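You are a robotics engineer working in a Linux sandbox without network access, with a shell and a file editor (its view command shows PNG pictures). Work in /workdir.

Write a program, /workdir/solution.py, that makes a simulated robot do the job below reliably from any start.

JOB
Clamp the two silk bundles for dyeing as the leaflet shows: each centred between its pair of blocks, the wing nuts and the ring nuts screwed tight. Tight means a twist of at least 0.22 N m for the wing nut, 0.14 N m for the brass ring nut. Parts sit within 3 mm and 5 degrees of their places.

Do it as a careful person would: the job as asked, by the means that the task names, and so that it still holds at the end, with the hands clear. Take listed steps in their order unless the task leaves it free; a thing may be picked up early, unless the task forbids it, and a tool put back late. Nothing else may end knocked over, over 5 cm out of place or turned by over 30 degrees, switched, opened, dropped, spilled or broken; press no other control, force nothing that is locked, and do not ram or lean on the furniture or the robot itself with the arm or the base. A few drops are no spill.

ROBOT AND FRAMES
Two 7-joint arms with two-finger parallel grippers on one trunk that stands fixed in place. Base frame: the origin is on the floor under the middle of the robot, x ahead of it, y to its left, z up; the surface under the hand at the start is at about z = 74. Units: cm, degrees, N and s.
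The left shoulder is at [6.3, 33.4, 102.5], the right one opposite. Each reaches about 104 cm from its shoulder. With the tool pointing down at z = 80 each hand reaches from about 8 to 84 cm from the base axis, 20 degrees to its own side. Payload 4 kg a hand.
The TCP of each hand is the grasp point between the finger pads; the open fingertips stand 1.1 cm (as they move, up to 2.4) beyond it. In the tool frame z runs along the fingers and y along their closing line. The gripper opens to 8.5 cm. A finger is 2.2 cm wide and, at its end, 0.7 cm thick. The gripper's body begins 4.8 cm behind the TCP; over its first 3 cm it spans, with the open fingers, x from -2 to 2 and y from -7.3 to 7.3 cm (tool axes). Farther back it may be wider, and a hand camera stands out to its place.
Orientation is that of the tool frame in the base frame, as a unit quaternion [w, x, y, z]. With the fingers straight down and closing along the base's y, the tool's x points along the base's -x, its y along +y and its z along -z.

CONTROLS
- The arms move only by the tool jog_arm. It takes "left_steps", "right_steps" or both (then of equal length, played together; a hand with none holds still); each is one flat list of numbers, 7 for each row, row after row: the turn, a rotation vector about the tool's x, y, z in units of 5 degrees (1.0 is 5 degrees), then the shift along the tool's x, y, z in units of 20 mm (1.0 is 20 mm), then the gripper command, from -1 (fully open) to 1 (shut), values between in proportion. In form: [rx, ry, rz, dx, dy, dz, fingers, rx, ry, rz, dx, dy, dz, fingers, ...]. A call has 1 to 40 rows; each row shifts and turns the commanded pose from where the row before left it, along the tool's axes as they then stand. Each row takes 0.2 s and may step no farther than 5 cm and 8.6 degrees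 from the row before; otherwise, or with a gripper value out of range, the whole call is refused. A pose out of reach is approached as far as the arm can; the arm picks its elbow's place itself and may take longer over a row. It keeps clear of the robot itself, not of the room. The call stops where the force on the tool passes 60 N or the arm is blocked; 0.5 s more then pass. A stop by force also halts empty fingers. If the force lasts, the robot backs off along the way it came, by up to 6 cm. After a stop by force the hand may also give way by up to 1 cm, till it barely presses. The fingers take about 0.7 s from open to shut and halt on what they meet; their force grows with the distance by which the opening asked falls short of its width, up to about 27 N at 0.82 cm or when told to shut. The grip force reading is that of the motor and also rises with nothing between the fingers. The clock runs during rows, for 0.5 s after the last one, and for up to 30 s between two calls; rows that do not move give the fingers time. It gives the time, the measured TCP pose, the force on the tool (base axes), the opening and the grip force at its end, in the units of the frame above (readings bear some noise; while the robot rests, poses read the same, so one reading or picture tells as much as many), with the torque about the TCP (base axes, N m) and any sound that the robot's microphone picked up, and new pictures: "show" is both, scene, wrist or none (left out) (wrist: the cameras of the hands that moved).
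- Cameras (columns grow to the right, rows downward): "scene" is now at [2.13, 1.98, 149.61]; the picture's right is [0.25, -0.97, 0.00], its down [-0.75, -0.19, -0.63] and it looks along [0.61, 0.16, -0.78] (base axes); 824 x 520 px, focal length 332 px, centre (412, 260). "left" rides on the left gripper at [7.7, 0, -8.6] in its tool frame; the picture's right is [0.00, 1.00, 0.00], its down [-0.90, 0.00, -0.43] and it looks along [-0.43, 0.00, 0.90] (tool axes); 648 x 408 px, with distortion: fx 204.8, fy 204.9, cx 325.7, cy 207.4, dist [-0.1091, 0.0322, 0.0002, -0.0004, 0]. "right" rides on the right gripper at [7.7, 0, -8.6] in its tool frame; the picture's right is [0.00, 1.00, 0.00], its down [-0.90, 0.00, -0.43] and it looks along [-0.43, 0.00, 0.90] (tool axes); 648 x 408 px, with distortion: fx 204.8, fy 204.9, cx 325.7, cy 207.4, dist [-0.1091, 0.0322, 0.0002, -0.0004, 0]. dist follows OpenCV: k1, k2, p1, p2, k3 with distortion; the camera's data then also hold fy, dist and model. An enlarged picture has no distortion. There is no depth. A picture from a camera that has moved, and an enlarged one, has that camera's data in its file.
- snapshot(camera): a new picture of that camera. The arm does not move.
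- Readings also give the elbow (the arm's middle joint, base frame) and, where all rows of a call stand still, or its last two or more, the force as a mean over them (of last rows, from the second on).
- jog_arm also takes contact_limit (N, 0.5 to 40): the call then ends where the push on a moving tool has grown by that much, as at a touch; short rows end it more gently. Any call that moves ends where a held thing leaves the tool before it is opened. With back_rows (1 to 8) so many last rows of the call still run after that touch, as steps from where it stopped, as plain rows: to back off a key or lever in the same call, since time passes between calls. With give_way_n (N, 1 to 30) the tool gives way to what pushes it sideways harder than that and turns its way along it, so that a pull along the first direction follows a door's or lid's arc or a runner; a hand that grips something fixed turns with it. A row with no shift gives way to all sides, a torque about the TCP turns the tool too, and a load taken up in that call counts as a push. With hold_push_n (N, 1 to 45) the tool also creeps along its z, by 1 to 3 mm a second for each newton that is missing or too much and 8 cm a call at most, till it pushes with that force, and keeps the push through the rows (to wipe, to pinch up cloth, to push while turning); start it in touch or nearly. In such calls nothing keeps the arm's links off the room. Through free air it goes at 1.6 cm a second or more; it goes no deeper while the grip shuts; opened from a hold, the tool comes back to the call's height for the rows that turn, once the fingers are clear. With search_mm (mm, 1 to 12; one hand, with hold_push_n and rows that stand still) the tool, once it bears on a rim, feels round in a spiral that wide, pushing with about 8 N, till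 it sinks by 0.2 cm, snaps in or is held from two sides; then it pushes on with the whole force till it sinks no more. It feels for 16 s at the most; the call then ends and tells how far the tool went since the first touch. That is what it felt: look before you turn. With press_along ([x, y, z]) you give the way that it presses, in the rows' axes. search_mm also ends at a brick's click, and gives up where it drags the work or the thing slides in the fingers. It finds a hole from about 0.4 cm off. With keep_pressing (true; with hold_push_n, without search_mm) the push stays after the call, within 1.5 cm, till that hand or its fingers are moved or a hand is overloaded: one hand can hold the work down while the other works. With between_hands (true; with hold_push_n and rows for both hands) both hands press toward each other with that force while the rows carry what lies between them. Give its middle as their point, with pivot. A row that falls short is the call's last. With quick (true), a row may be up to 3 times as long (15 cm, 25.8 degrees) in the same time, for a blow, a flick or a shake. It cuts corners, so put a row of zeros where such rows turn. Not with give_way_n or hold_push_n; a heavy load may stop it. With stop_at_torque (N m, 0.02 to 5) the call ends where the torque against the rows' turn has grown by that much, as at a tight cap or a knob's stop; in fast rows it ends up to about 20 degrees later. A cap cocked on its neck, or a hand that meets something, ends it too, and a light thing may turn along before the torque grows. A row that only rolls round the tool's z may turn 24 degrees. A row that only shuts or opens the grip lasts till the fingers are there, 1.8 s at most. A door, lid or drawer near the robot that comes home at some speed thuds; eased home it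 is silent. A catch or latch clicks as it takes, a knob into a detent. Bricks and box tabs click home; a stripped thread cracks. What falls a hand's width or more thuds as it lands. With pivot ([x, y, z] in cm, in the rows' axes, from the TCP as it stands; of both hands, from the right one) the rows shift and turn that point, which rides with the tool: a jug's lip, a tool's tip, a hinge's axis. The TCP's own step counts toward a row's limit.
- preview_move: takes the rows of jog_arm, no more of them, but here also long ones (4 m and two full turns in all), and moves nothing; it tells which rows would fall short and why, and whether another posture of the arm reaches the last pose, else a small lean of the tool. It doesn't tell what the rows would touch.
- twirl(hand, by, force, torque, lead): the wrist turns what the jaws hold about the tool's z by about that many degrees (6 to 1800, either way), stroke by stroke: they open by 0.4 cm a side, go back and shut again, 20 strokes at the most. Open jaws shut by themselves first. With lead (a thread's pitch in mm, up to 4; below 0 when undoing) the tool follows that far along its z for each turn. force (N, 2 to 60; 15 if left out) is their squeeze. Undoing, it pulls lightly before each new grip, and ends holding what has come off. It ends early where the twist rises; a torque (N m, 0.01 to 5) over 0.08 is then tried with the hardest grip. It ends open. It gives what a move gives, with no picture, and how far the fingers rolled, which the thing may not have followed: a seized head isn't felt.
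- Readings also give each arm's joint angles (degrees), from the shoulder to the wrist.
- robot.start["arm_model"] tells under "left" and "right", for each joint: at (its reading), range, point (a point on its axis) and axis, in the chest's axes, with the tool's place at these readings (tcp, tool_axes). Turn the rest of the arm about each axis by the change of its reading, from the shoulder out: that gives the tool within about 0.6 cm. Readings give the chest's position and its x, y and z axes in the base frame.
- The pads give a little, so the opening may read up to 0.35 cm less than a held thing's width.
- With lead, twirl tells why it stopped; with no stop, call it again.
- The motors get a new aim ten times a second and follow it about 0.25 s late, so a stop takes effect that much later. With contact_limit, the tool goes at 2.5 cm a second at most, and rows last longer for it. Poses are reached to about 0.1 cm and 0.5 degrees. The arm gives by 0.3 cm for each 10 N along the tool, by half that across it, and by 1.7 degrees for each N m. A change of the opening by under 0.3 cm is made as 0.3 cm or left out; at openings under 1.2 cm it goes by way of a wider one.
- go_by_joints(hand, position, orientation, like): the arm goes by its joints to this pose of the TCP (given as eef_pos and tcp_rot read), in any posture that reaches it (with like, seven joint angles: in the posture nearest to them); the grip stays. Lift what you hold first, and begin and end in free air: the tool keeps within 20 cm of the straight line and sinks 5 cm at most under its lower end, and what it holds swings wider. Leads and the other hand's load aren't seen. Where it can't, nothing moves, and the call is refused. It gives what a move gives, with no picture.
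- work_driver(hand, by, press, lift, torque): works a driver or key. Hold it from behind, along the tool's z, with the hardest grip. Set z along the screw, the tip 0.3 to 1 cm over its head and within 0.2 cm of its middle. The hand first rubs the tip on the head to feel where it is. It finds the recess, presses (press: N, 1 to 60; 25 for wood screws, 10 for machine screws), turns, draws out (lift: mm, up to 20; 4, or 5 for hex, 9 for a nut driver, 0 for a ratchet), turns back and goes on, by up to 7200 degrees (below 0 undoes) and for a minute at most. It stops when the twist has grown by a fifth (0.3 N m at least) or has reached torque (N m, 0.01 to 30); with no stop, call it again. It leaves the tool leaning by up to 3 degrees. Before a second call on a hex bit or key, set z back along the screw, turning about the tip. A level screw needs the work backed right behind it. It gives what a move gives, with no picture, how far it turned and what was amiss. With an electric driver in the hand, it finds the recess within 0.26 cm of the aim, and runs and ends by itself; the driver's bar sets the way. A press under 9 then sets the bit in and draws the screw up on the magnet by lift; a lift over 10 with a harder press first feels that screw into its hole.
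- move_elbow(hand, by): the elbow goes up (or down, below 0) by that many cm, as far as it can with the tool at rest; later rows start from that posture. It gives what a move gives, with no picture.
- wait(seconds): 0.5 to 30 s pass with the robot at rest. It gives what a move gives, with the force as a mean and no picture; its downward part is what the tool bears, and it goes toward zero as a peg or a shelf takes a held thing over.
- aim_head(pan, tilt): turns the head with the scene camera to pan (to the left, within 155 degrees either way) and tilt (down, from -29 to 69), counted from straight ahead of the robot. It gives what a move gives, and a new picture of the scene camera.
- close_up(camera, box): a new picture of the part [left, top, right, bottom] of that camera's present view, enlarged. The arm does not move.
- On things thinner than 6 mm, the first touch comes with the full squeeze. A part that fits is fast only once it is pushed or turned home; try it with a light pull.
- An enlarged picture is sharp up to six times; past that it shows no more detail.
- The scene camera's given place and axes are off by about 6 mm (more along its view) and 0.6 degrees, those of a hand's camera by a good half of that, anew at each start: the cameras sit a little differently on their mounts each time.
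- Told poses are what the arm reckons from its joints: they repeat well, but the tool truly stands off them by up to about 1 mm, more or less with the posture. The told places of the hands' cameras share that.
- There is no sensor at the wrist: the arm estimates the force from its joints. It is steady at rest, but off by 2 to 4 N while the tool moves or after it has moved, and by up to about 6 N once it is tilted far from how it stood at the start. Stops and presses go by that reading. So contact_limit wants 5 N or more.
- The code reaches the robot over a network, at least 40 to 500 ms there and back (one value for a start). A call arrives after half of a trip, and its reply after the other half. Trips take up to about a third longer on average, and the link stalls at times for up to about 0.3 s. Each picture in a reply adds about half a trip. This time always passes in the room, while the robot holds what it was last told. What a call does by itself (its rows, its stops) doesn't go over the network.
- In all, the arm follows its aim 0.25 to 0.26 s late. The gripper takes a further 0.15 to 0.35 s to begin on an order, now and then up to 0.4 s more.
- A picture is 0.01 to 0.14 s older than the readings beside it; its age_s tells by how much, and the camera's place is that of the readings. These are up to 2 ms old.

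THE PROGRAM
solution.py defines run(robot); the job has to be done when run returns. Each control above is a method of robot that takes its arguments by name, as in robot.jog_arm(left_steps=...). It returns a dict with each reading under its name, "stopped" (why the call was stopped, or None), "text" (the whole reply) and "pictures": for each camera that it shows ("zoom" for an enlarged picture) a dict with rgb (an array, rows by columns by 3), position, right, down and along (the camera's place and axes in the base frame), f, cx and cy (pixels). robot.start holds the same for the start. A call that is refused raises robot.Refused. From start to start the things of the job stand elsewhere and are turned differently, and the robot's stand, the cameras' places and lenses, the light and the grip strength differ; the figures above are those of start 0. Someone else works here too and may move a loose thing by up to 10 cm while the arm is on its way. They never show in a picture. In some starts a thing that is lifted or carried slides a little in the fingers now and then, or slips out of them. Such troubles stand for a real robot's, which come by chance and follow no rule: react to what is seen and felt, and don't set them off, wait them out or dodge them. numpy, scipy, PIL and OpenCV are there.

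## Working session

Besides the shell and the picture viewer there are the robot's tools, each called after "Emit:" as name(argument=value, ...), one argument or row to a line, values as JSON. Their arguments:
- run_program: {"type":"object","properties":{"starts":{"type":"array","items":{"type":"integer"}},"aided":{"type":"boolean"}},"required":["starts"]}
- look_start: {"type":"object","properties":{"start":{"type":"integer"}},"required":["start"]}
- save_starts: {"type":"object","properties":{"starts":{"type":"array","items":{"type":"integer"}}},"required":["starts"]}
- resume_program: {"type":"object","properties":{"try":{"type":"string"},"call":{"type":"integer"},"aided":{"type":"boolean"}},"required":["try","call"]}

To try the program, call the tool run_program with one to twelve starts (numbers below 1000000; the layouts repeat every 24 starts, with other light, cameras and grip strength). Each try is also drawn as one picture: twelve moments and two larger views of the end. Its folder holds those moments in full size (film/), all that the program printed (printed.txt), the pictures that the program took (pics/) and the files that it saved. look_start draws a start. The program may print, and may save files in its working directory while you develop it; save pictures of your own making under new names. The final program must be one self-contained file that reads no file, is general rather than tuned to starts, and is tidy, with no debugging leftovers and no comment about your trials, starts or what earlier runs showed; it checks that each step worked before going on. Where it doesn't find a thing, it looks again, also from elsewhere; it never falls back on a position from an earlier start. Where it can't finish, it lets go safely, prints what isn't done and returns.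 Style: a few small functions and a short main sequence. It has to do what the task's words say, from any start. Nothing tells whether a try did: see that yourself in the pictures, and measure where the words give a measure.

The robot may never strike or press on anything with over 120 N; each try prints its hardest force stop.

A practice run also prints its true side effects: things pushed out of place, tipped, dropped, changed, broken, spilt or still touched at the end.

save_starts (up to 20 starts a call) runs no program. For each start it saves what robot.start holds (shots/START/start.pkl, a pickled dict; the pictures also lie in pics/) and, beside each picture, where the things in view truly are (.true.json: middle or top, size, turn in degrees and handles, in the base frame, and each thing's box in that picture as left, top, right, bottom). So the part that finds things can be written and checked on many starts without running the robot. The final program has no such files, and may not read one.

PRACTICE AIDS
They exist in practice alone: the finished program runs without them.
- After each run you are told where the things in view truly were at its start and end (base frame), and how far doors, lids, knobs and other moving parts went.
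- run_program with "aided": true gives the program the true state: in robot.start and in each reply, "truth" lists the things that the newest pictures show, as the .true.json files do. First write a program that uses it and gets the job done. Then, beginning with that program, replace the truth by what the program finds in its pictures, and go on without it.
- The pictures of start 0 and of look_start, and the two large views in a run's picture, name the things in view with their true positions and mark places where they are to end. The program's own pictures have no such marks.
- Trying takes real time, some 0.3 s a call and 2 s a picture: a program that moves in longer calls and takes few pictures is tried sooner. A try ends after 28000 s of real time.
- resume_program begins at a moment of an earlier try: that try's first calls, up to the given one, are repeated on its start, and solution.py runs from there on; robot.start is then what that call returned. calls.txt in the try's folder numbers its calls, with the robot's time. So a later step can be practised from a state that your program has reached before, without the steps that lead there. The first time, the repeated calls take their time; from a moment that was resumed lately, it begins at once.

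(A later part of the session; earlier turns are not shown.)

```bash
cd /workdir; cat dev/p5_bench.py dev/p6_plan.py
```

```text
# ---------------------------------------------------------------- what is where on the bench

class Relief:
    """A height map of the bench, for testing whether something stays clear of all that stands on it."""
    CELL, HALF = 0.15, 400

    def __init__(self, mat, parts):
        self.origin = inv(mat)
        y, x = (np.mgrid[-self.HALF:self.HALF, -self.HALF:self.HALF] * self.CELL)
        self.heights = np.where((np.abs(x) < MAT[0]) & (np.abs(y) < MAT[1]), 0, -MAT_THICKNESS)
        leaflet = np.where(np.abs(y) < 21, np.minimum(4 * (x - MAT[0] - 2.5), 30), -MAT_THICKNESS)
        triangles = apply(self.origin, np.concatenate([part.triangles for part in parts]))
        for triangle in triangles[np.argsort(triangles[..., 2].max(1))]:
            cv2.fillConvexPoly(self.heights, self.cells(triangle), triangle[:, 2].max())
        self.heights = np.maximum(self.heights, leaflet)

    def cells(self, points):
        return np.clip(points[:, :2] / self.CELL + self.HALF + 0.5, 0, 2 * self.HALF - 1).astype(np.int32)

    def clears(self, pose, points):
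        points = apply(self.origin @ pose, points)
        columns, rows = self.cells(points).T
        return (points[:, 2] > self.heights[rows, columns] - 0.15).all()


class Bench:
    """Both arms, and the mat, the base and the parts as they were last seen."""

    def __init__(self, robot):
        self.robot, self.arms = robot, [Arm(robot, "left"), Arm(robot, "right")]
        self.head_correction = np.eye(4)
        self.mat = self.base = None
        self.loose, self.rails = [], []
        self.fitted = []    # Parts posed in the base's frame, in the leaflet's order

    @property
    def stack(self):
        return [Part(part.kind, self.base.pose @ part.pose) for part in self.fitted]

    def relief(self, without=None, extra=()):
        loose = [part for part in self.loose if part is not without]
        return Relief(self.mat, [self.base, *self.stack, *self.rails, *loose, *extra])

    def over_rods(self, arm, tool, clearance=2.0):
        """The tool pose raised till the hand and what it holds pass over the rods."""
        points = [gripper_skin(1.0, 8.5, 0.0)] + ([arm.held.corners] if arm.held else [])
        rise = self.mat[2, 3] + ROD_TOP + clearance - apply(tool, np.concatenate(points))[:, 2].min()
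        return arm.within_reach(shift(z=max(rise, 0.0)) @ tool)

    def park(self, arm):
        if not arm.parked:
            arm.move(self.over_rods(arm, arm.pose), arm.rest)
            arm.go_by_joints(arm.rest)
            arm.parked = True

    def other(self, arm):
        return self.arms[arm is self.arms[0]]

    def travel(self, arm, tool):
        """Takes one hand up, across and down to a pose, with the other hand out of the way."""
        self.park(self.other(arm))
        arm.move(self.over_rods(arm, arm.pose), self.over_rods(arm, tool))
        arm.move(tool, step=1.1)

    def measure(self, arm, part, spread, views=(), hiding=()):
        """The part's pose as a hand camera sees it, near the pose it is thought to have; else None."""
        views = views or [arm.look(part.corners, spread[0] + 0.8)]
        near = [p for p in [self.base] + self.stack + self.loose if 1e-6 < gap(p.pose, part.pose) < 20]
        cover = [arm.cover()] + [p.triangles for p in near + list(hiding)]
        spread = np.array(spread) * [1, 1, 1, 1, 1, part.kind.period > 0]
        fit = Fit(views, part.kind.shape, part.pose, spread, cover=cover)
        return fit.pose if fit.support > 0.6 * part.kind.clarity else None

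    def measure_base(self, arm, slack, views=()):
        """Brings the base's pose up to date from where the hand is; slack is how far it may be off."""
        held = [Part(arm.held.kind, arm.pose @ arm.held.pose)] if arm.held else []
        views = [arm.look(self.base.corners, 1 + slack), *views]
        pose = self.measure(arm, Part(BASE, levelled(self.base.pose)), [slack, slack, slack / 2, 0.6, 0.6, 4 * slack],
                            views, held)
        if pose is None:
            raise Trouble("the base is not where it was")
        self.base.pose = pose

    def head_view(self, whole, middle, radius):
        corners = middle + radius * np.array([(-1, -1, 0), (1, -1, 0), (1, 1, 0), (-1, 1, 0)])
        return View(close_up(self.robot, "scene", whole, corners, 0), self.head_correction)

    def aim_head(self, pan):
        for arm in self.arms:
            self.park(arm)
        return View(self.robot.aim_head(pan=pan, tilt=50)["pictures"]["scene"], self.head_correction)

    def find_base(self):
        """Finds the mat and the base with the head, measures the base with a hand and aligns the head to it."""
        level = 74 + MAT_THICKNESS if self.mat is None else self.mat[2, 3]
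        for pan in 5, 30, -20:
            whole = self.aim_head(pan)
            mat = find_mat(whole, np.array([60, 0, level]))
            view = mat is not None and self.head_view(whole, mat[:3, 3], 24)
            found = view and sightings(view, BASE, mat[:3, 3], 16)
            if found:
                break
        else:
            raise Trouble("the mat with the base is not in sight")
        self.mat, self.base = mat, max(found, key=lambda sighting: sighting[0])[1]
        seen = self.base.pose
        tool = pointing_down(seen[:3, 3] + [-8, 0, ROD_TOP + 6], 0, 25)
        arm = min(self.arms, key=lambda arm: norm(arm.span(tool)))
        self.travel(arm, tool)
        for slack in 3.5, 0.6:
            self.measure_base(arm, slack)
        fix = self.base.pose @ inv(seen)
        self.head_correction = self.head_correction @ inv(view.pose) @ fix @ view.pose
        self.mat = levelled(fix @ mat)
        self.mat[2, 3] = self.base.pose[2, 3]

    def outlooks(self):
        """Lists of views, each with the middle and radius of what it covers: the head's, the hands', the far ones."""
        def from_head(spots):
            whole = self.aim_head(5)
            return [(self.head_view(whole, middle, 24), middle, 23) for middle in apply(self.mat, spots)]

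        yield from_head([(0, 19, 0), (0, -19, 0)])
        for middle in apply(self.mat, [(x, y, 0) for y in (0, -22, 22) for x in (9, -9)]):
            tool = pointing_down(middle + [-5, 0, ROD_TOP + 8], 0, 22)
            arm = min(self.arms, key=lambda arm: norm(arm.span(tool)))
            self.travel(arm, arm.within_reach(tool))
            yield [(arm.look(middle[None], 15), middle, 13)]
        yield from_head([(-30, 22, 0), (-30, -22, 0), (0, 55, 0), (0, -55, 0)] - np.array([0, 0, MAT_THICKNESS]))

    def search(self, wanted):
        """Looks for the loose parts till one of the wanted kind is among them."""
        needed = [kind for kind, _ in LEAFLET[len(self.fitted):]]
        for outlook in self.outlooks():
            found = [(0.7, part) for part in self.loose]
            for (view, middle, radius), kind in itertools.product(outlook, dict.fromkeys(needed)):
                found += sightings(view, kind, middle + [0, 0, RAIL * (kind is WASHER)], radius)
            self.loose = []
            for _, part in sorted(found, key=lambda sighting: -sighting[0]):
                taken = any(gap(p.pose, part.pose) < 0.6 * min(p.kind.shape.radius + part.kind.shape.radius, 6)
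                            for p in self.loose + self.stack)
                if not taken and sum(p.kind is part.kind for p in self.loose) < needed.count(part.kind):
                    self.loose.append(Part(part.kind, part.pose if tilt(part.pose) > 3 else levelled(part.pose)))
            self.rails = self.rails or [Part(WASHER_RAIL, shift(*(p.pose - self.mat)[:2, 3]) @ self.mat)
                                        for p in self.loose if p.kind is WASHER]
            if any(part.kind is wanted for part in self.loose):
                return
        raise Trouble(f"no {wanted.name} is to be seen")


# ---------------------------------------------------------------- choosing hand and grip

@dataclass
class Move:
    arm: Arm
    part: Part
    grip: Grip
    grasp: np.ndarray    # the tool in the part's frame
    goal: np.ndarray     # where the part is to go
    final: bool          # whether that is its place in the clamp


def cheapest(options):
    """The option of least cost among (cost, option) pairs."""
    return min(options, key=lambda pair: pair[0], default=(np.inf, None))


def strain(arm, tool, relief, width, rise):
    """The cost of a tool pose and of rising from it; infinite where it is out of reach or touches something."""
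    span, roll = norm(arm.span(shift(z=rise) @ tool)), arm.roll(tool)
    if not 30 < span < REACH or not arm.rolls[0] < roll < arm.rolls[1]:
        return np.inf
    cost = np.inf
    for margin, crowding in (0.1, 7), (0.35, 3), (0.7, 1), (1.3, 0):
        if not relief.clears(tool, gripper_skin(width, min(width + PLAY, 8.5), margin)):
            break
        cost = crowding
    return cost + max(0.0, span - 70) + (roll / 90) ** 2


def grasps(grip, leans):
    """Tool poses in a part's frame, with their costs. A leaning hand holds it by the pads' lower corners."""
    for offset, lean in itertools.product(grip.offsets, leans):
        side = np.clip(lean / 30, -0.5, 0.5)
        height = grip.tips + (1.1 - abs(side)) * abs(np.sin(np.radians(lean)))
        tool = pointing_down((offset, 0, height), grip.yaw, lean) @ shift(side, 0, -fingertip(grip.width))
        yield abs(offset) * 0.7 + abs(lean) / 8, tool


def plan_move(bench, part, goal, final, relief):
    """The best way to carry a part to a goal, with its cost. Nuts go on upright and in their proper grip."""
    kind, moves = part.kind, []
    strict = final and kind in NUTS
    rise = bench.mat[2, 3] + ROD_TOP + 0.7 - goal[2, 3] if final else 3.0
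    for arm, (rank, grip) in itertools.product(bench.arms, enumerate(kind.grips[:1] if strict else kind.grips)):
        for cost, grasp in grasps(grip, (0,) if strict else grip.leans):
            taking, spin = cheapest((strain(arm, part.pose @ spin @ grasp, relief, grip.width, 3.0), spin)
                                    for spin in kind.spins)
            if cost + 5 * rank + taking < cheapest(moves)[0]:
                laying, end = cheapest((strain(arm, goal @ end @ grasp, relief, grip.width, rise), end)
                                       for end in kind.spins)
                move = Move(arm, part, grip, spin @ grasp, goal @ end @ inv(spin), final)
                moves.append((cost + 5 * rank + taking + laying, move))
    return cheapest(moves)


def free_spots(bench, kind, relief):
    """Poses on the mat where a part would lie clear of all else, those handiest for both arms first."""
    size = np.abs(kind.shape.corners[:, :2]).max(0)
    footprint = np.array([(x, y, 0) for x in np.linspace(-1, 1, 25) * (size[0] + 1.2)
                          for y in np.linspace(-1, 1, 11) * (size[1] + 1.2)])
    spots = [bench.mat @ shift(x, y) for x in np.arange(-12.5, 10, 2.5) for y in np.arange(-30, 31, 3)]
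    for spot_pose in sorted(spots, key=lambda pose: max(norm(pose[:3, 3] - arm.shoulder) for arm in bench.arms)):
        for yaw in (90, 0, 45, 135)[:4 if kind.period == 180 else 1]:
            pose = spot_pose @ turn(z=yaw)
            on_mat = (np.abs(apply(inv(bench.mat) @ pose, kind.shape.corners)[:, :2]) < MAT - 0.5).all()
            if on_mat and relief.clears(pose, footprint):
                yield pose


def plan_relay(bench, part, goal, relief):
    """The best move to a free spot from which the part can be carried on to its goal, with the cost of both."""
    moves = []
    for pose in itertools.islice(free_spots(bench, part.kind, relief), 30):
        onward = plan_move(bench, Part(part.kind, pose), goal, True, relief)[0]
        if onward < cheapest(moves)[0]:
            cost, move = plan_move(bench, part, pose, False, relief)
            moves.append((cost + onward + 4, move))
    return cheapest(moves)


def plan(bench, parts, goal):
    """The next move that brings one of the parts toward the goal."""
    reliefs = [(part, bench.relief(part)) for part in parts]
    moves = [plan_move(bench, part, goal, True, relief) for part, relief in reliefs]
    if cheapest(moves)[0] > 9:
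        moves += [plan_relay(bench, part, goal, relief) for part, relief in reliefs]
    cost, move = cheapest(moves)
    if cost == np.inf:
        raise Trouble(f"neither hand can get at the {parts[0].kind.name}")
    return move
```

```bash
cd /workdir; cat dev/p7_carry.py dev/p8_nuts.py dev/p9_job.py dev/debug.py
```

```text
# ---------------------------------------------------------------- taking and laying parts

HOVER = shift(z=4.5)


def take(bench, move):
    """Grips a part and lifts it. Returns False, without touching it, if a close look calls for a new plan."""
    arm, part = move.arm, move.part
    arm.open(move.grip.width + PLAY)
    bench.travel(arm, arm.within_reach(HOVER @ part.pose @ move.grasp))
    expected, seen = part.pose, bench.measure(arm, part, [1.5, 1.5, 0.8, 4, 4, 15])
    if seen is None:
        bench.loose.remove(part)
        raise Trouble(f"the {part.kind.name} is not where it was")
    part.pose = seen if tilt(seen) > 3 else levelled(seen)
    if gap(part.pose, expected) > 0.6 or norm(rotation_of(inv(expected) @ part.pose)) > 6:
        return False
    tool = part.pose @ move.grasp
    arm.settle(shift(z=part.kind.shape.height - move.grip.tips + 0.5) @ tool)
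    if not arm.feel_to(tool, 0.3):
        raise Trouble(f"the fingers meet something beside the {part.kind.name}")
    arm.settle(tool)
    arm.shut()
    if abs(arm.width - move.grip.width) > 0.45:
        raise Trouble(f"the fingers have not closed on the {part.kind.name}")
    bench.loose.remove(part)
    arm.held = Part(part.kind, inv(move.grasp))
    arm.move(arm.within_reach(HOVER @ tool), step=1.0)
    return True


def measure_held(arm, view):
    """Brings the pose of the held part up to date, as it may have slid between the fingers."""
    pads, part = arm.pose @ shift(z=fingertip(arm.width) - 0.5), arm.held
    for spread in [0.6, 0.15, 0.6, 2, 8, 2], [2.5, 0.3, 2, 5, 45, 5]:
        fit = Fit([view], part.kind.shape, arm.pose @ part.pose, spread, pads, [arm.cover()])
        if fit.support > 0.6 * part.kind.clarity:
            part.pose = inv(arm.pose) @ fit.pose
            return
    raise Trouble(f"the {part.kind.name} cannot be made out between the fingers")


def release(arm):
    arm.open(arm.width + PLAY)
    arm.move(arm.within_reach(shift(z=2.5) @ arm.pose), step=1.0)


def set_down(bench, arm, goal):
    """Puts the held part on a free spot of the mat."""
    part = arm.held
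    bench.travel(arm, arm.within_reach(HOVER @ goal @ inv(part.pose)))
    with contextlib.suppress(Trouble):
        measure_held(arm, arm.look(apply(arm.pose, part.corners), 1.5))
    arm.feel_to(shift(z=0.8) @ goal @ inv(part.pose), 0.5)
    arm.feel_to(shift(z=-0.1) @ goal @ inv(part.pose), 0.15)
    bench.loose.append(Part(part.kind, goal))
    release(arm)


def bring(bench, move):
    """Carries the held part down to its place in the clamp, checking base and grip by eye on the way."""
    arm, part, place = move.arm, move.arm.held, inv(bench.base.pose) @ move.goal
    small = part.kind in LET_GO

    def aim(slack):
        rod_tip = apply(bench.base.pose, [[place[0, 3], 0, ROD_TOP]])
        view = arm.look(np.r_[apply(arm.pose, part.corners), rod_tip[:int(small)]], 1.2)
        measure_held(arm, view)
        bench.measure_base(arm, slack, [view] * small)
        tool = bench.base.pose @ place @ inv(part.pose)
        skin = gripper_skin(move.grip.width, move.grip.width, -0.1)
        if not bench.relief().clears(shift(z=0.1) @ tool, skin) or part.kind in NUTS and tilt(tool) < 175:
            raise Trouble(f"the {part.kind.name} has slid too far in the fingers")
        return tool

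    aside = shift(y=5) if part.kind is BAR else shift(x=-1.5 * small)
    bench.travel(arm, bench.over_rods(arm, move.goal @ move.grasp @ aside, 2.5))
    tool = aim(1.0)
    if small or part.kind is BAR:
        arm.move(bench.over_rods(arm, tool))
        above = shift(z=ROD_TOP + 0.5 - place[2, 3])
    else:
        arm.move(bench.over_rods(arm, tool, 1.0))
        if not arm.feel_to(shift(z=2) @ tool, 0.5):
            raise Trouble("the hand meets something over the stack")
        tool, above = aim(0.4), shift(z=0.6)
    along_rods = lambda rise: bench.base.pose @ rise @ inv(bench.base.pose) @ tool
    arm.settle(along_rods(above))
    entered = shift(z=max(0.0, above[2, 3] - 1.5))
    if not (arm.feel_to(along_rods(entered), 0.15) and arm.feel_to(tool, 0.4)):
        raise Trouble(f"the {part.kind.name} does not go down to its place")
    return place


def lay(bench, move):
    """Lays the held part in the clamp and checks by eye that it sits at its place."""
    arm, kind = move.arm, move.part.kind
    place = shift(z=-LET_GO.get(kind, 0)) @ bring(bench, move)
    release(arm)
    part = Part(kind, bench.base.pose @ place)
    bench.loose.append(part)
    bench.measure_base(arm, 0.4)
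    seen = bench.measure(arm, part, [0.6, 0.6, 0.05, 1, 1, 8])
    if seen is None:
        raise Trouble(f"the {kind.name} is not to be seen at its place")
    part.pose, error = seen, inv(bench.base.pose @ place) @ seen
    if norm(error[:2, 3]) > 0.2 or abs(heading(error)) > 3:
        raise Trouble(f"the {kind.name} lies off its place")
    bench.loose.remove(part)
    bench.fitted.append(Part(kind, place))


def set_aside(bench, arm):
    """Puts down whatever the hand holds, wherever there is room."""
    part, relief = arm.held, bench.relief()
    spots = [pose @ spin for pose in itertools.islice(free_spots(bench, part.kind, relief), 40)
             for spin in part.kind.spins]
    tools = [shift(z=0.4) @ pose @ inv(part.pose) for pose in spots]
    costs = [strain(arm, tool, relief, round(arm.width, 1), 3.0) for tool in tools]
    set_down(bench, arm, spots[np.argmin(costs)])


# ---------------------------------------------------------------- screwing the nuts

TIGHT = 0.42    # N m, well over what either nut needs, as the reading is rough


def screw(arm, axis, angle, **options):
    """Turns the hand clockwise about a rod, sinking with the thread."""
    start = inv(axis) @ arm.pose
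    return arm.follow([axis @ shift(z=-PITCH * a / 360) @ turn(z=-a) @ start
                       for a in np.linspace(0, angle, int(angle / 8) + 3)[1:]], **options)


def stroke_left(arm):
    return arm.roll(arm.pose) - arm.rolls[0] - 25


def start_nut(bench, move):
    """Sets the held nut on its rod and gives it its first turn, with a light push."""
    arm, kind = move.arm, move.part.kind
    place = bring(bench, move)
    axis, arm.held = bench.base.pose @ place, None
    bench.fitted.append(Part(kind, place))
    before = arm.pose
    screw(arm, axis, max(stroke_left(arm), 0.0), hold_push_n=6)
    bench.fitted[-1].pose = place @ turn(z=heading(arm.pose) - heading(before))


def nut_grasp(bench, arm, nut):
    """The tool pose on a nut from which the longest stroke can be made."""
    grasp = next(grasps(nut.kind.grips[0], (0,)))[1]
    tools = [bench.base.pose @ nut.pose @ spin @ grasp for spin in nut.kind.spins]
    return min(tools, key=lambda tool: (arm.rolls[1] + 10 - arm.roll(tool)) % 360)


def regrip(bench, arm, index):
    """Opens, turns back, measures the nut on its rod and grips it again. Returns how far it stands over its seat."""
    nut = bench.fitted[index]
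    arm.open(5.4)
    arm.move(shift(z=0.3) @ nut_grasp(bench, arm, nut), step=1.0)
    view = arm.look(bench.stack[index].corners, 1.5)
    bench.measure_base(arm, 0.5, [view])
    seen = bench.measure(arm, bench.stack[index], [0.01, 0.01, 0.3, 0, 0, 35], [view])
    if seen is None:
        raise Trouble(f"the {nut.kind.name} is not to be seen on its rod")
    seen = inv(bench.base.pose) @ seen
    nut.pose = shift(nut.pose[0, 3], 0, seen[2, 3]) @ turn(z=heading(seen))
    arm.settle(nut_grasp(bench, arm, nut))
    arm.shut()
    if abs(arm.width - nut.kind.grips[0].width) > 0.3:
        raise Trouble(f"the fingers have not closed on the {nut.kind.name}")
    return nut.pose[2, 3] - LEAFLET[index][1][2, 3]


def turn_nut(bench, arm, index, angle, **options):
    before, nut = arm.pose, bench.fitted[index]
    screw(arm, bench.base.pose @ nut.pose, angle, **options)
    nut.pose = nut.pose @ turn(z=heading(arm.pose) - heading(before))


def go_to_nut(bench, index):
    """Brings the nearer hand over a nut, unless it is there already."""
    nut = bench.fitted[index]
    there = [arm for arm in bench.arms if gap(arm.pose, nut_grasp(bench, arm, nut)) < 1]
    if there:
        return there[0]
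    arm = min(bench.arms, key=lambda arm: norm(arm.span(nut_grasp(bench, arm, nut))))
    arm.open(5.4)
    bench.travel(arm, arm.within_reach(shift(z=3.5) @ nut_grasp(bench, arm, nut)))
    bench.measure_base(arm, 1.0)
    return arm


def run_down(bench, index, leave):
    """Screws a nut down, half a turn at a time, till it is this near its seat."""
    arm, kind = go_to_nut(bench, index), LEAFLET[index][0]
    for _ in range(25):
        height = regrip(bench, arm, index)
        if height < leave:
            return arm
        push = {"hold_push_n": 6} if height > LET_GO[kind] - 0.08 else {}
        turn_nut(bench, arm, index, stroke_left(arm), **push)
    raise Trouble(f"the {kind.name} does not run down its thread")


def steadying_pose(bench, arm, nut):
    """Where shut fingers can bear on the margin of the plate, clear of the hand that turns the nut."""
    relief, options = bench.relief(), []
    for x, y, roll in itertools.product((0, -3, 3, -5.5, 5.5), (-3.9, 3.9), range(-30, 31, 10)):
        point = apply(bench.base.pose, [x, y, PLATE])
        tool = pointing_down(point, bearing(point - arm.shoulder) + roll, 55) @ shift(1.1, 0, -fingertip(0))
        skin = apply(inv(nut.pose) @ tool, gripper_skin(0.0, 0.0, 0.0))
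        room = (norm(skin[:, :2], axis=1) - np.interp(skin[:, 2], [0, 4, 8, 10], [4, 7.3, 7.3, 10])).min()
        cost = strain(arm, shift(z=1.2) @ tool, relief, 0.0, 0.0) + abs(x) / 3 + (roll / 12) ** 2
        options.append((cost + 2 * max(0.0, 3.5 - room) if room > 1 else np.inf, inv(bench.base.pose) @ tool))
    cost, tool = cheapest(options)
    if cost == np.inf:
        raise Trouble("there is no room to steady the base")
    return tool


@contextlib.contextmanager
def steadied(bench, arm, nut):
    """Holds the base down with one hand, so that it does not turn with the nut."""
    on_base = steadying_pose(bench, arm, nut)
    tool = bench.base.pose @ on_base
    back = -unit(tool[:2, 2])
    far, near = pointing_down(tool[:3, 3] + [*12 * back, 12], bearing(-back), 20), shift(*2 * back, 3) @ tool
    arm.shut()
    try:
        arm.move(far, near, step=1.5)
        bench.measure_base(arm, 1.0)
        tool = bench.base.pose @ on_base
        arm.move(shift(z=1) @ tool, step=1.0)
        arm.feel_to(shift(z=-0.2) @ tool, 0.15)
        arm.jog([np.eye(4)] * 4, hold_push_n=15, keep_pressing=True, press_along=(-tool[2, :3]).tolist())
        if gap(arm.pose, tool) > 0.8:
            raise Trouble("the steadying hand does not bear on the plate")
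        yield
    finally:
        arm.move(shift(z=1.5) @ arm.pose, near, far, step=1.5)
        bench.park(arm)


def twist_home(bench, arm, index):
    """One wary stroke; tells whether the nut has resisted with the full twist or pried the fingers apart."""
    width, resisted = arm.width, 0
    for _ in range(30):
        if resisted == 2 or not resisted and stroke_left(arm) < 3:
            break
        turn_nut(bench, arm, index, 2 if resisted else min(30, stroke_left(arm)), stop_at_torque=0.3)
        resisted = resisted + 1 if arm.twist > TIGHT or arm.width > width + 0.35 else 0
    return resisted == 2


def tighten(bench, index):
    arm = go_to_nut(bench, index)
    arm.open(5.4)
    with steadied(bench, bench.other(arm), bench.stack[index]):
        for _ in range(12):
            height = regrip(bench, arm, index)
            tight = twist_home(bench, arm, index)
            if tight:
                break
        arm.open(5.4)
    arm.move(bench.over_rods(arm, shift(z=3) @ arm.pose), step=1.5)
    if not tight or height > 0.3:
        raise Trouble(f"the {LEAFLET[index][0].name} has not come tight on its seat")


# ---------------------------------------------------------------- the job

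def get_ready(bench):
    """Brings the arms to rest with their elbows up, calibrates the hand cameras and finds everything."""
    for arm in bench.arms:
        arm.go_by_joints(arm.rest)
        arm.parked = True
    for arm in bench.arms:
        if not arm.calibrate():
            arm.move(shift(y=-0.5 * arm.rest[1, 3]) @ arm.rest)
            if not arm.calibrate():
                raise Trouble(f"the {arm.side} camera does not see its fingers")
    bench.find_base()
    bench.search(RED)


def clear_the_way(bench):
    """Moves to a free spot any washer or nut that the finished stack would shut in."""
    tower = [Part(kind, bench.base.pose @ place) for kind, place in LEAFLET if kind not in LET_GO]
    for part in [part for part in bench.loose if part.kind in LET_GO]:
        for _ in range(4):
            later = bench.relief(part, tower)
            spots = list(itertools.islice(free_spots(bench, part.kind, later), 30))
            if plan_move(bench, part, part.pose, False, later)[0] < np.inf:
                break
            goal = min(spots, key=lambda pose: plan_move(bench, Part(part.kind, pose), pose, False, later)[0])
            cost, move = plan_move(bench, part, goal, False, bench.relief(part))
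            if cost < np.inf and take(bench, move):
                set_down(bench, move.arm, move.goal)
                break


def assemble(bench, count):
    """Puts the leaflet's parts on the base, in order, till there are so many."""
    for _ in range(8 * count):
        if len(bench.fitted) >= count:
            return
        kind, place = LEAFLET[len(bench.fitted)]
        if not any(part.kind is kind for part in bench.loose):
            bench.search(kind)
        goal = bench.base.pose @ shift(z=LET_GO.get(kind, 0)) @ place
        parts = [part for part in bench.loose if part.kind is kind]
        move = plan(bench, [part for part in parts if gap(part.pose, goal) < 3] or parts, goal)
        if not take(bench, move):
            continue
        if not move.final:
            set_down(bench, move.arm, move.goal)
        elif kind in NUTS:
            start_nut(bench, move)
        else:
            lay(bench, move)
    raise Trouble("the stack does not grow")


def first_wing_nut(bench):
    """It is only run down to the washer: tightened alone it would tip the top bar."""
    assemble(bench, 11)
    arm = run_down(bench, 10, 0.1)
    arm.open(5.4)
    arm.move(bench.over_rods(arm, arm.pose), step=1.5)


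def fit_nut(bench, index):
    assemble(bench, index + 1)
    run_down(bench, index, 0.22)
    tighten(bench, index)


def recover(bench):
    """After a trouble: empties the hands, lifts them clear and looks where the base is now."""
    for arm in bench.arms:
        if arm.held:
            set_aside(bench, arm)
        elif not arm.parked and bench.mat is not None:
            arm.open(max(arm.width, 3.0) + 0.5)
            arm.move(bench.over_rods(arm, shift(z=3) @ arm.pose), step=1.5)


STEPS = [("finding the parts", get_ready), ("freeing shut-in parts", clear_the_way),
         ("stacking blocks, bundles, bars and washers", assemble, 10),
         ("putting on the first wing nut", first_wing_nut), ("fitting the second wing nut", fit_nut, 11),
         ("tightening the first wing nut", tighten, 10),
         ("fitting the first ring nut", fit_nut, 12), ("fitting the second ring nut", fit_nut, 13)]


def run(robot):
    bench, steps, troubles = Bench(robot), list(STEPS), 0
    while steps and troubles < 6:
        _, action, *arguments = steps[0]
        try:
            action(bench, *arguments)
            steps.pop(0)
        except (Trouble, robot.Refused) as trouble:
            print("Trouble:", trouble)
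            troubles += 1
            with contextlib.suppress(Trouble, robot.Refused):
                recover(bench)
    for arm in bench.arms:
        with contextlib.suppress(Trouble, robot.Refused):
            bench.park(arm)
    print("Not done: " + "; ".join(step[0] for step in steps) if steps else "The clamp is built and tight.")


# ======== DEV ONLY ========
import os as _os, time as _time, pickle as _pickle
np.set_printoptions(precision=2, suppress=True, linewidth=200)
_S = dict(t=0.0, n=0, calls=0, t0=_time.time())
def _p6(T): return ' '.join(f'{v:.2f}' for v in T[:3, 3]) + ' r ' + ' '.join(f'{v:.1f}' for v in rotation_of(T))
def _log(*a): print(f"[{_S['t']:.0f}s c{_S['calls']}]", *a)
class _Robot:
    def __init__(s, r): s._r = r; s.start = r.start; s.Refused = r.Refused
    def __getattr__(s, n):
        def call(**k):
            r = getattr(s._r, n)(**k); _S['calls'] += 1; _S['t'] = r.get('time_s') or _S['t']
            if n == 'jog_arm':
                h = 'left' if 'left_steps' in k else 'right'
                if r.get('stopped') or 'stop_at_torque' in k or 'hold_push_n' in k:
                    _log('   jog', h[0], r[h + '_eef_pos'], 'F', r[h + '_force'], 'Mz', r[h + '_moment'][2], 'w', r[h + '_gripper_width'], 'j', [round(j) for j in r[h + '_joint angles']], (r.get('stopped') or '')[:110])
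                e = [l for l in r['text'].split('\n') if l and not l.startswith(('left_', 'right_', 'time_s', 'chest', 'head', 'stopped in', 'left joints', 'right joints'))]
                if e: _log('   >>', str(e)[:300])
            return r
        return call
_fit0 = Fit.__init__
def _fit(s, views, shape, guess, spread, frame=None, cover=()):
    _fit0(s, views, shape, guess, spread, frame, cover)
    if views[0].size[0] > 700: return
    _S['n'] += 1; name = ([k.name for k in (BASE, RED, YELLOW, CREAM, BAR, WASHER, WING_NUT, RING_NUT) if k.shape is shape] + ['pads'])[0].split()[-1 if shape in (BASE.shape, BAR.shape, BUNDLE) else 0]
    _log(f"  fit{_S['n']} {name} s={s.support:.2f} at", s.pose[:3, 3], f'y{heading(s.pose):.1f} t{tilt(s.pose):.1f} d', _p6(inv(s.frame) @ s.pose @ inv(s.local)))
    ims = []
    for v in views:
        im = v.rgb[..., ::-1].copy(); P, D = v.edges_of(shape, s.pose, cover)
        if len(P):
            px = v.project(apply(s.pose, P))
            for p, e in zip(px[::2], v.edge_offsets(px, v.normals(s.pose, P, D), 3)[::2]):
                cv2.circle(im, tuple(int(round(q)) for q in p * 16), 12, (0, 255, 0) if abs(e) < 1 else (0, 255, 255) if abs(e) < 3.5 else (0, 0, 255), -1, cv2.LINE_AA, 4)
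        ims.append(cv2.resize(im, (648, 411)))
    cv2.imwrite(f"f{_S['n']:03d}.jpg", np.hstack(ims), [1, 88])
    _pickle.dump(dict(name=name, views=[(cv2.imencode('.jpg', v.rgb, [1, 97])[1], v.f, v.centre, v.pose) for v in views], guess=guess, spread=spread, frame=frame, cover=[c.astype(np.float32) for c in cover], pose=s.pose), open(f"f{_S['n']:03d}.pkl", 'wb'))
Fit.__init__ = _fit
def _wrap(name, before=None, after=None, owner=None):
    f = getattr(owner, name) if owner else globals()[name]
    def g(*a, **k):
        if before: _log(name, before(*a, **k))
        r = f(*a, **k)
        if after: _log(name, '->', after(r, *a, **k))
        return r
    setattr(owner, name, g) if owner else globals().__setitem__(name, g)
_wrap('take', lambda b, m: f"{m.part.kind.name} {m.arm.side} at {m.part.pose[:3,3]} grasp {m.grasp[:3,3]} lean {180-tilt(m.grasp):.0f} roll {m.arm.roll(m.part.pose@m.grasp):.0f}>{m.arm.roll(m.goal@m.grasp):.0f} {'' if m.final else 'RELAY '+str(m.goal[:2,3])} real {_time.time()-_S['t0']:.0f}", lambda r, b, m: f'{r} w {m.arm.width}')
_wrap('regrip', None, lambda r, b, a, i: f'{i} height {r:.3f} w {a.width} real {_time.time()-_S["t0"]:.0f}')
_wrap('search', None, lambda r, b, k: [(p.kind.name[:6], *np.round(p.pose[:3, 3], 1).tolist(), round(heading(p.pose))) for p in b.loose], Bench)
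_wrap('measure', None, lambda r, b, a, p, *x: None if r is None else 'base' if p.kind is BASE else 'in base ' + _p6(inv(b.base.pose) @ r), Bench)
_run = run
def run(robot):
    _run(_Robot(robot)); _log('END real', round(_time.time() - _S['t0']))
```

```bash
cd /workdir; ls runs/014_start113 | head -20; cut -c1-220 runs/014_start113/printed.txt | head -150
```

```text
calls.txt
f001.jpg
f001.pkl
f002.jpg
f002.pkl
f003.jpg
f003.pkl
f004.jpg
f004.pkl
f005.jpg
f005.pkl
f006.jpg
f006.pkl
f007.jpg
f007.pkl
f008.jpg
f008.pkl
f009.jpg
f009.pkl
f010.jpg
[16s c4]   fit1 pads s=0.52 at [39.95 45.92 99.9 ] y-0.2 t164.9 d 0.18 0.13 0.12 r 0.1 -0.3 -0.0
[18s c6]   fit2 pads s=0.54 at [ 39.6  -36.04  99.44] y-0.2 t165.0 d -0.03 0.20 0.60 r -0.0 0.2 0.2
[28s c11]   fit3 base s=0.61 at [63.88 -0.56 74.79] y129.2 t0.3 d 1.40 0.04 1.25 r 0.0 0.3 0.3
[28s c11] measure -> base
[28s c12]   fit4 base s=0.63 at [63.89 -0.57 74.79] y129.2 t0.3 d 0.01 -0.00 0.00 r -0.0 0.3 -0.0
[28s c12] measure -> base
[35s c17] search -> [('red bl', 68.0, -26.3, 74.8, 0), ('red bl', 77.4, -16.2, 74.8, 0), ('clamp ', 67.8, 24.1, 74.8, 91), ('yellow', 69.4, -18.0, 74.8, 74), ('clamp ', 77.3, 24.1, 74.8, 91), ('yellow', 76.4, -28.0, 74.8
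[35s c17] take red block right at [ 67.95 -26.32  74.79] grasp [0.   0.   2.29] lean 0 roll -22>-20  real 47
[62s c21]   fit5 red s=0.72 at [ 67.96 -26.04  74.89] y0.0 t0.3 d 0.01 0.28 0.10 r 0.1 0.3 0.0
[62s c21] measure -> in base -22.32 12.95 0.11 r 0.0 -0.1 -129.2
[76s c30] take -> True w 5.13
[80s c33]   fit6 red s=0.52 at [63.67 -0.55 92.76] y24.2 t2.1 d -0.13 -0.02 0.18 r -1.3 -1.4 -0.2
[80s c34]   fit7 base s=0.63 at [63.86 -0.56 74.76] y129.3 t0.2 d -0.03 0.01 -0.03 r -0.1 -0.1 0.1
[80s c34] measure -> base
[90s c37]   fit8 red s=0.51 at [63.64 -0.68 78.72] y24.3 t0.3 d -0.01 0.00 0.02 r -0.1 0.0 -0.0
[90s c38]   fit9 base s=0.58 at [63.83 -0.58 74.82] y129.2 t0.2 d -0.03 -0.02 0.06 r 0.1 -0.1 -0.1
[90s c38] measure -> base
[99s c45]   fit10 base s=0.59 at [63.86 -0.57 74.86] y129.1 t0.1 d 0.03 0.01 0.04 r 0.1 -0.1 -0.1
[99s c45] measure -> base
[99s c46]   fit11 red s=0.63 at [63.95 -0.58 76.66] y24.2 t0.3 d 0.13 0.00 0.03 r -0.2 0.4 0.0
[99s c46] measure -> in base -0.07 -0.07 1.80 r 0.4 0.3 -104.9
[99s c46] take cream bundle left at [57.38 19.1  74.81] grasp [-2.36  0.    2.84] lean 18 roll -79>-23  real 102
[116s c52]   fit12 bundle s=0.21 at [56.23 17.55 75.31] y93.6 t0.6 d -1.15 -1.55 0.49 r 0.5 -0.3 0.4
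[116s c52] measure -> None
Trouble: the cream bundle is not where it was
[127s c59] search -> [('red bl', 77.4, -16.2, 74.8, 0), ('clamp ', 67.8, 24.1, 74.8, 91), ('yellow', 69.4, -18.0, 74.8, 74), ('clamp ', 77.3, 24.1, 74.8, 91), ('yellow', 76.4, -28.0, 74.8, 66), ('washer', 77.3, 5.5, 75.6
[127s c59] take cream bundle right at [56.24 14.04 74.8 ] grasp [2.5 0.  2.6] lean 0 roll 48>-78  real 134
[150s c63]   fit13 bundle s=0.57 at [56.23 14.24 75.2 ] y93.5 t1.1 d -0.01 0.21 0.40 r 1.1 0.1 0.1
[150s c63] measure -> in base 16.30 -3.44 0.34 r -0.2 -1.0 -35.6
[161s c70] take -> True w 5.25
[167s c73]   fit14 bundle s=0.43 at [63.34 -0.35 92.53] y-50.3 t2.9 d -0.37 0.14 0.51 r -1.0 -2.9 -0.5
[167s c74]   fit15 base s=0.62 at [63.92 -0.55 74.88] y129.2 t0.2 d 0.06 0.02 0.02 r -0.2 -0.1 0.1
[167s c74] measure -> base
[176s c77]   fit16 bundle s=0.40 at [63.75 -0.14 78.98] y-51.3 t1.8 d -0.35 -0.13 0.55 r 0.9 1.6 0.5
[176s c78]   fit17 base s=0.51 at [63.94 -0.55 74.89] y129.2 t0.4 d 0.03 0.00 0.02 r -0.3 -0.2 0.0
[176s c78] measure -> base
[188s c88]   fit18 base s=0.59 at [63.89 -0.52 74.88] y129.2 t0.3 d -0.06 0.03 -0.01 r -0.2 -0.1 -0.0
[188s c88] measure -> base
[188s c89]   fit19 bundle s=0.37 at [64.27 -0.93 77.75] y-50.8 t1.1 d 0.33 -0.39 0.06 r -0.3 -0.7 -0.1
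[188s c89] measure -> in base -0.57 -0.03 2.87 r 1.2 0.6 180.0
Trouble: the cream bundle lies off its place
[193s c91] take cream bundle left at [64.27 -0.93 77.75] grasp [2.36 0.   2.84] lean 18 roll -23>-23  real 195
[212s c97]   fit20 bundle s=0.39 at [64.45 -0.82 78.01] y-49.9 t2.8 d 0.19 0.11 0.26 r -2.1 -0.1 0.9
[212s c97] measure -> in base -0.61 -0.25 3.13 r -3.8 1.3 -179.0
[228s c109] take -> True w 5.28
[230s c112]   fit21 bundle s=0.43 at [63.73 -0.37 91.93] y-51.2 t2.5 d -0.54 -0.00 0.74 r -0.3 2.3 0.6
[230s c113]   fit22 base s=0.62 at [64.08 -0.25 74.84] y129.4 t0.2 d 0.19 0.27 -0.04 r -0.1 -0.1 0.2
[230s c113] measure -> base
[238s c116]   fit23 bundle s=0.44 at [63.93  0.02 79.51] y-50.8 t6.0 d -0.01 0.00 0.46 r -0.2 -6.1 0.1
[238s c117]   fit24 base s=0.70 at [64.12 -0.27 74.94] y129.3 t0.2 d 0.04 -0.02 0.10 r -0.1 -0.2 -0.1
[238s c117] measure -> base
[246s c123]   fit25 base s=0.59 at [64.08 -0.25 74.86] y129.3 t0.1 d -0.03 0.02 -0.08 r -0.0 -0.1 0.1
[246s c123] measure -> base
[246s c124]   fit26 bundle s=0.31 at [64.33 -0.5  77.77] y-50.3 t0.7 d 0.23 -0.23 0.04 r 0.7 -0.1 0.5
[246s c124] measure -> None
Trouble: the cream bundle is not to be seen at its place
[251s c126] take cream bundle right at [64.11 -0.27 77.74] grasp [2.5 0.  2.6] lean 0 roll -79>97  real 251
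[270s c132]   fit27 bundle s=0.42 at [64.25 -0.86 77.98] y-50.4 t2.2 d 0.14 -0.59 0.24 r -1.8 -0.9 0.4
[270s c132] measure -> in base -0.58 0.26 3.13 r -3.3 0.6 -179.7
[270s c132] take -> False w 6.84
[270s c132] take cream bundle right at [64.25 -0.86 77.98] grasp [2.5 0.  2.6] lean 0 roll -78>97  real 272
[281s c136]   fit28 bundle s=0.39 at [64.27 -0.79 78.09] y-50.8 t2.4 d 0.02 0.07 0.11 r 1.2 -2.1 -0.4
[281s c136] measure -> in base -0.54 0.20 3.24 r 0.5 3.7 179.9
[294s c145] take -> True w 5.28
[301s c148]   fit29 bundle s=0.44 at [64.43 -0.4  92.2 ] y129.5 t1.8 d -0.30 0.15 0.71 r -0.0 -1.5 -0.3
[301s c149]   fit30 base s=0.58 at [63.91 -0.5  74.87] y129.2 t0.2 d -0.18 -0.25 0.02 r 0.2 0.1 -0.1
[301s c149] measure -> base
[309s c152]   fit31 bundle s=0.40 at [63.92 -0.74 79.12] y129.0 t1.1 d -0.33 -0.15 0.51 r -0.7 0.6 0.0
[309s c153]   fit32 base s=0.50 at [63.93 -0.54 74.92] y129.3 t0.3 d 0.02 -0.03 0.05 r 0.3 0.2 0.1
[309s c153] measure -> base
[320s c162]   fit33 base s=0.53 at [63.95 -0.56 74.89] y129.1 t0.3 d 0.01 -0.02 -0.03 r 0.3 0.1 -0.2
[320s c162] measure -> base
[320s c163]   fit34 bundle s=0.34 at [63.55 -0.15 77.74] y129.2 t0.2 d -0.39 0.40 0.02 r -0.3 -0.4 -0.1
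[320s c163] measure -> in base 0.58 0.04 2.85 r -0.1 0.4 0.0
Trouble: the cream bundle lies off its place
[325s c165] take cream bundle right at [63.55 -0.15 77.74] grasp [1.8 0.  2.6] lean 0 roll 97>-4 RELAY [ 67.99 -28.53] real 342
[335s c169]   fit35 bundle s=0.38 at [63.47 -0.06 77.9 ] y129.5 t1.1 d -0.09 0.09 0.16 r 1.0 0.6 0.3
[335s c169] measure -> in base 0.70 0.05 3.01 r -0.3 -0.7 0.4
[345s c175] take -> True w 5.28
[353s c178]   fit36 bundle s=0.50 at [ 67.36 -28.62  78.56] y-0.4 t1.5 d -0.64 0.02 0.76 r -0.5 -1.5 0.2
[360s c182] take cream bundle right at [ 67.99 -28.53  74.79] grasp [2.5 0.  2.6] lean 0 roll -4>-78  real 380
[368s c186]   fit37 bundle s=0.65 at [ 68.76 -28.39  75.2 ] y-0.5 t1.6 d 0.77 0.14 0.41 r -0.0 -1.6 -0.4
[368s c186] measure -> in base -24.63 13.83 0.46 r -2.1 -0.6 -129.6
[368s c186] take -> False w 6.76
[368s c186] take cream bundle right at [ 68.76 -28.39  75.2 ] grasp [2.5 0.  2.6] lean 0 roll -5>-78  real 386
[376s c190]   fit38 bundle s=0.66 at [ 68.77 -28.39  75.22] y-0.4 t1.8 d 0.01 -0.00 0.02 r -0.1 -1.8 0.1
[376s c190] measure -> in base -24.64 13.82 0.48 r -2.4 -0.6 -129.5
[387s c198] take -> True w 5.25
[392s c201]   fit39 bundle s=0.45 at [63.57 -0.26 92.53] y-50.4 t3.6 d -0.41 0.13 0.57 r -0.9 -3.0 -0.7
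[392s c202]   fit40 base s=0.61 at [63.91 -0.55 74.84] y129.2 t0.2 d -0.03 0.01 -0.05 r -0.1 -0.0 0.1
[392s c202] measure -> base
[400s c205]   fit41 bundle s=0.36 at [63.81 -0.22 79.01] y-51.7 t2.2 d -0.36 -0.11 0.55 r 1.3 1.6 0.8
[400s c206]   fit42 base s=0.53 at [63.93 -0.56 74.89] y129.2 t0.4 d 0.02 -0.01 0.06 r -0.4 -0.2 -0.0
[400s c206] measure -> base
[409s c213]   fit43 base s=0.59 at [63.9  -0.51 74.86] y129.1 t0.3 d -0.04 0.05 -0.03 r -0.3 -0.1 -0.0
[409s c213] measure -> base
[409s c214]   fit44 bundle s=0.35 at [64.25 -1.01 77.69] y-50.8 t1.2 d 0.33 -0.47 0.00 r -0.2 -0.9 0.1
[409s c214] measure -> in base -0.63 0.05 2.83 r -1.3 -1.0 -179.9
Trouble: the cream bundle lies off its place
[414s c216] take cream bundle right at [64.25 -1.01 77.69] grasp [2.36 0.   2.84] lean 18 roll -87>105  real 443
[424s c220]   fit45 bundle s=0.41 at [64.35 -1.1  78.06] y-50.3 t3.9 d 0.09 -0.08 0.37 r -3.1 -0.4 0.4
[424s c220] measure -> in base -0.76 0.03 3.20 r -5.4 1.7 -179.4
[437s c229] take -> True w 5.28
[446s c232]   fit46 bundle s=0.39 at [64.   -0.69 91.74] y128.1 t5.0 d -0.53 0.09 0.74 r 1.4 4.6 1.5
[446s c233]   fit47 base s=0.60 at [63.96 -0.53 74.84] y129.2 t0.3 d 0.07 -0.03 -0.02 r 0.3 0.1 0.1
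[446s c233] measure -> base
[454s c236]   fit48 bundle s=0.28 at [63.93 -0.55 79.38] y130.2 t4.4 d -0.08 -0.10 0.44 r 0.2 -4.4 -0.8
[454s c236]   fit49 bundle s=0.30 at [63.99 -0.6  79.31] y129.8 t7.6 d -0.12 -0.08 0.69 r -0.0 -7.6 -0.6
Trouble: the cream bundle cannot be made out between the fingers
[462s c239]   fit50 bundle s=0.54 at [55.3  16.34 78.71] y45.4 t5.7 d -0.16 -0.07 0.80 r 0.1 -5.6 -0.6
Not done: stacking blocks, bundles, bars and washers; putting on the first wing nut; fitting the second wing nut; tightening the first wing nut; fitting the first ring nut; fitting the second ring nut
[477s c245] END real 513
```

```bash
cd /workdir; cat dev/t1.py dev/t5.py dev/mont.py
```

```text
exec(''.join(open('/workdir/dev/'+f).read() for f in ('p1_geometry.py','p2_vision.py','p3_search.py')))
import pickle,time,glob
np.set_printoptions(precision=3, suppress=True, linewidth=200)
MOUNT=shift(7.68,0,-8.58)@turn(y=-25.5)@turn(z=90)
def pic(f):
    r=pickle.load(open('/workdir/runs/'+f+'.pkl','rb')); return list(r['pictures'].values())[0]
def draw(v,items,scale=1,crop=False):
    im=cv2.resize(v.rgb[...,::-1],None,fx=scale,fy=scale,interpolation=cv2.INTER_CUBIC).copy(); allp=[]
    for shape,pose,*cover in items:
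        P,D=v.edges_of(shape,pose,*cover)
        if not len(P): continue
        px=v.project(apply(pose,P)); o=v.edge_offsets(px,v.normals(pose,P,D),3); allp.append(px)
        for p,e in zip(px,o): cv2.circle(im,tuple(int(round(q)) for q in ((p+.5)*scale-.5)*16),14,(0,255,0) if abs(e)<1 else (0,255,255) if abs(e)<3.5 else (0,0,255),-1,cv2.LINE_AA,4)
    if crop and allp:
        p=np.concatenate(allp)*scale; a=np.maximum(p.min(0)-25,0).astype(int); b=(p.max(0)+25).astype(int); im=im[a[1]:b[1],a[0]:b[0]]
    return im
def sheet(ims,f='/tmp/m.png',W=1600):
    x=y=h=0; M=np.zeros((6000,W,3),np.uint8); w=0
    for im in ims:
        im=im[:,:W]
        if x+im.shape[1]>W: x=0;y+=h;h=0
        M[y:y+im.shape[0],x:x+im.shape[1]]=im; x+=im.shape[1]; h=max(h,im.shape[0]); w=max(w,x)
    cv2.imwrite(f,M[:y+h,:w])
def calib(p,w=8.5,shape=None):
    v=View(p); tool=v.pose@inv(MOUNT); F=Fit([v],shape or finger_pads(w),tool,[.8,.8,.9,.5,.5,.5],v.pose)
    return inv(v.pose)@tool@inv(F.pose)@v.pose,F,v
if __name__=='__main__':
    ims=[]
    for f,w in [('005_start2/fing8.5',8.5),('005_start2/fing5.7',5.72),('005_start2/fing2.4',2.4)]+[(f'012_start{s}/{h}{w}',w) for s in (5,7) for h in('left','right') for w in (8.5,4)]:
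        t=time.time(); K,F,v=calib(pic(f),w); print(f,K[:3,3],rotation_of(K),round(F.support,2),'tcp',apply(MOUNT@K@inv(MOUNT),[0,0,2]),round(time.time()-t,1))
        ims.append(draw(v,[(F.shape,F.pose)],2,True))
    sheet([ims[3],ims[4]])
exec(open('/workdir/dev/t4.py').read().split("if __name__=='__main__'")[0])
def tune(make,p,Fs,steps=(.06,.03,.015)):
    def score(p,keep=False):
        sh=make(**p); tot=[]
        for F in Fs:
            G=Fit.__new__(Fit); G.views,G.shape,G.cover,G.spread,G.frame=F.views,sh,F.cover,F.spread,F.frame; G.local=inv(G.frame)@F.pose
            s,m=G.refine(np.zeros(6)); tot.append(s)
            if keep: F.pose=G.poses(m)[0]; F.shape=sh
        return np.mean(tot)
    best=score(p,True); print(best)
    for st in steps:
        for it in range(2):
            for k in p:
                for s in (1,-1):
                    while True:
                        q=dict(p); q[k]+=s*st; sc=score(q)
                        if sc>best: p,best=q,sc
                        else: break
            best=score(p,True)
        print({k:round(v,3) for k,v in p.items()},best)
    return p
def ring(r0=.95,h0=1.1,r1=.6,h1=1.35,zc=2.55,R=1.22,r=.33):
    return Shape(lathe((0,0),(r0,0),(r0,h0),(r1,h1),(0,h1)),apply(shift(z=zc)@turn(x=90),lathe(*[(R+r*np.cos(a),r*np.sin(a)) for a in np.linspace(0.3,0.3+2*np.pi,13)])))
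if __name__=='__main__':
    Fs=[]
    for n in ['ring0','ring90','ringside','rodA90']:
        r=pickle.load(open(f'/workdir/runs/005_start2/{n}.pkl','rb')); v=View(pic('005_start2/'+n),K)
        for k,t in true_parts(r['truth']):
            g=shift(*t['centre'][:2],t['foot_top_z'][0])@turn(z=t['yaw'])
            if k is RING_NUT and v.shows(apply(g,k.shape.corners)).mean()>.8: Fs.append(Fit([v],ring(),g,[.6,.6,.25,.5,.5,6])); print(t)
    tune(ring,dict(r0=.95,h0=1.1,r1=.6,h1=1.35,zc=2.55,R=1.22,r=.33),Fs)
    for F in Fs: print(F.pose[:3,3])
    sheet([draw(F.views[0],[(F.shape,F.pose)],1.4,True) for F in Fs])
import sys,glob,numpy as np
from PIL import Image, ImageDraw
# mont.py out cols width files...
out,cols,w=sys.argv[1],int(sys.argv[2]),int(sys.argv[3])
ims=[]
for f in sys.argv[4:]:
    im=Image.open(f).convert('RGB'); im=im.resize((w,int(im.height*w/im.width)),Image.LANCZOS); ImageDraw.Draw(im).text((3,3),f.split('/')[-1],fill=(0,255,0)); ims.append(im)
h=max(i.height for i in ims)
M=Image.new('RGB',(cols*w,h*((len(ims)+cols-1)//cols)))
for k,im in enumerate(ims): M.paste(im,(k%cols*w,k//cols*h))
M.save(out)
```

```bash
cd /workdir/runs/014_start113; python3 ../../dev/mont.py /tmp/m.png 3 600 f012.jpg f013.jpg f014.jpg f016.jpg f019.jpg f020.jpg f023.jpg f036.jpg f037.jpg
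```

```text
(no output)
```

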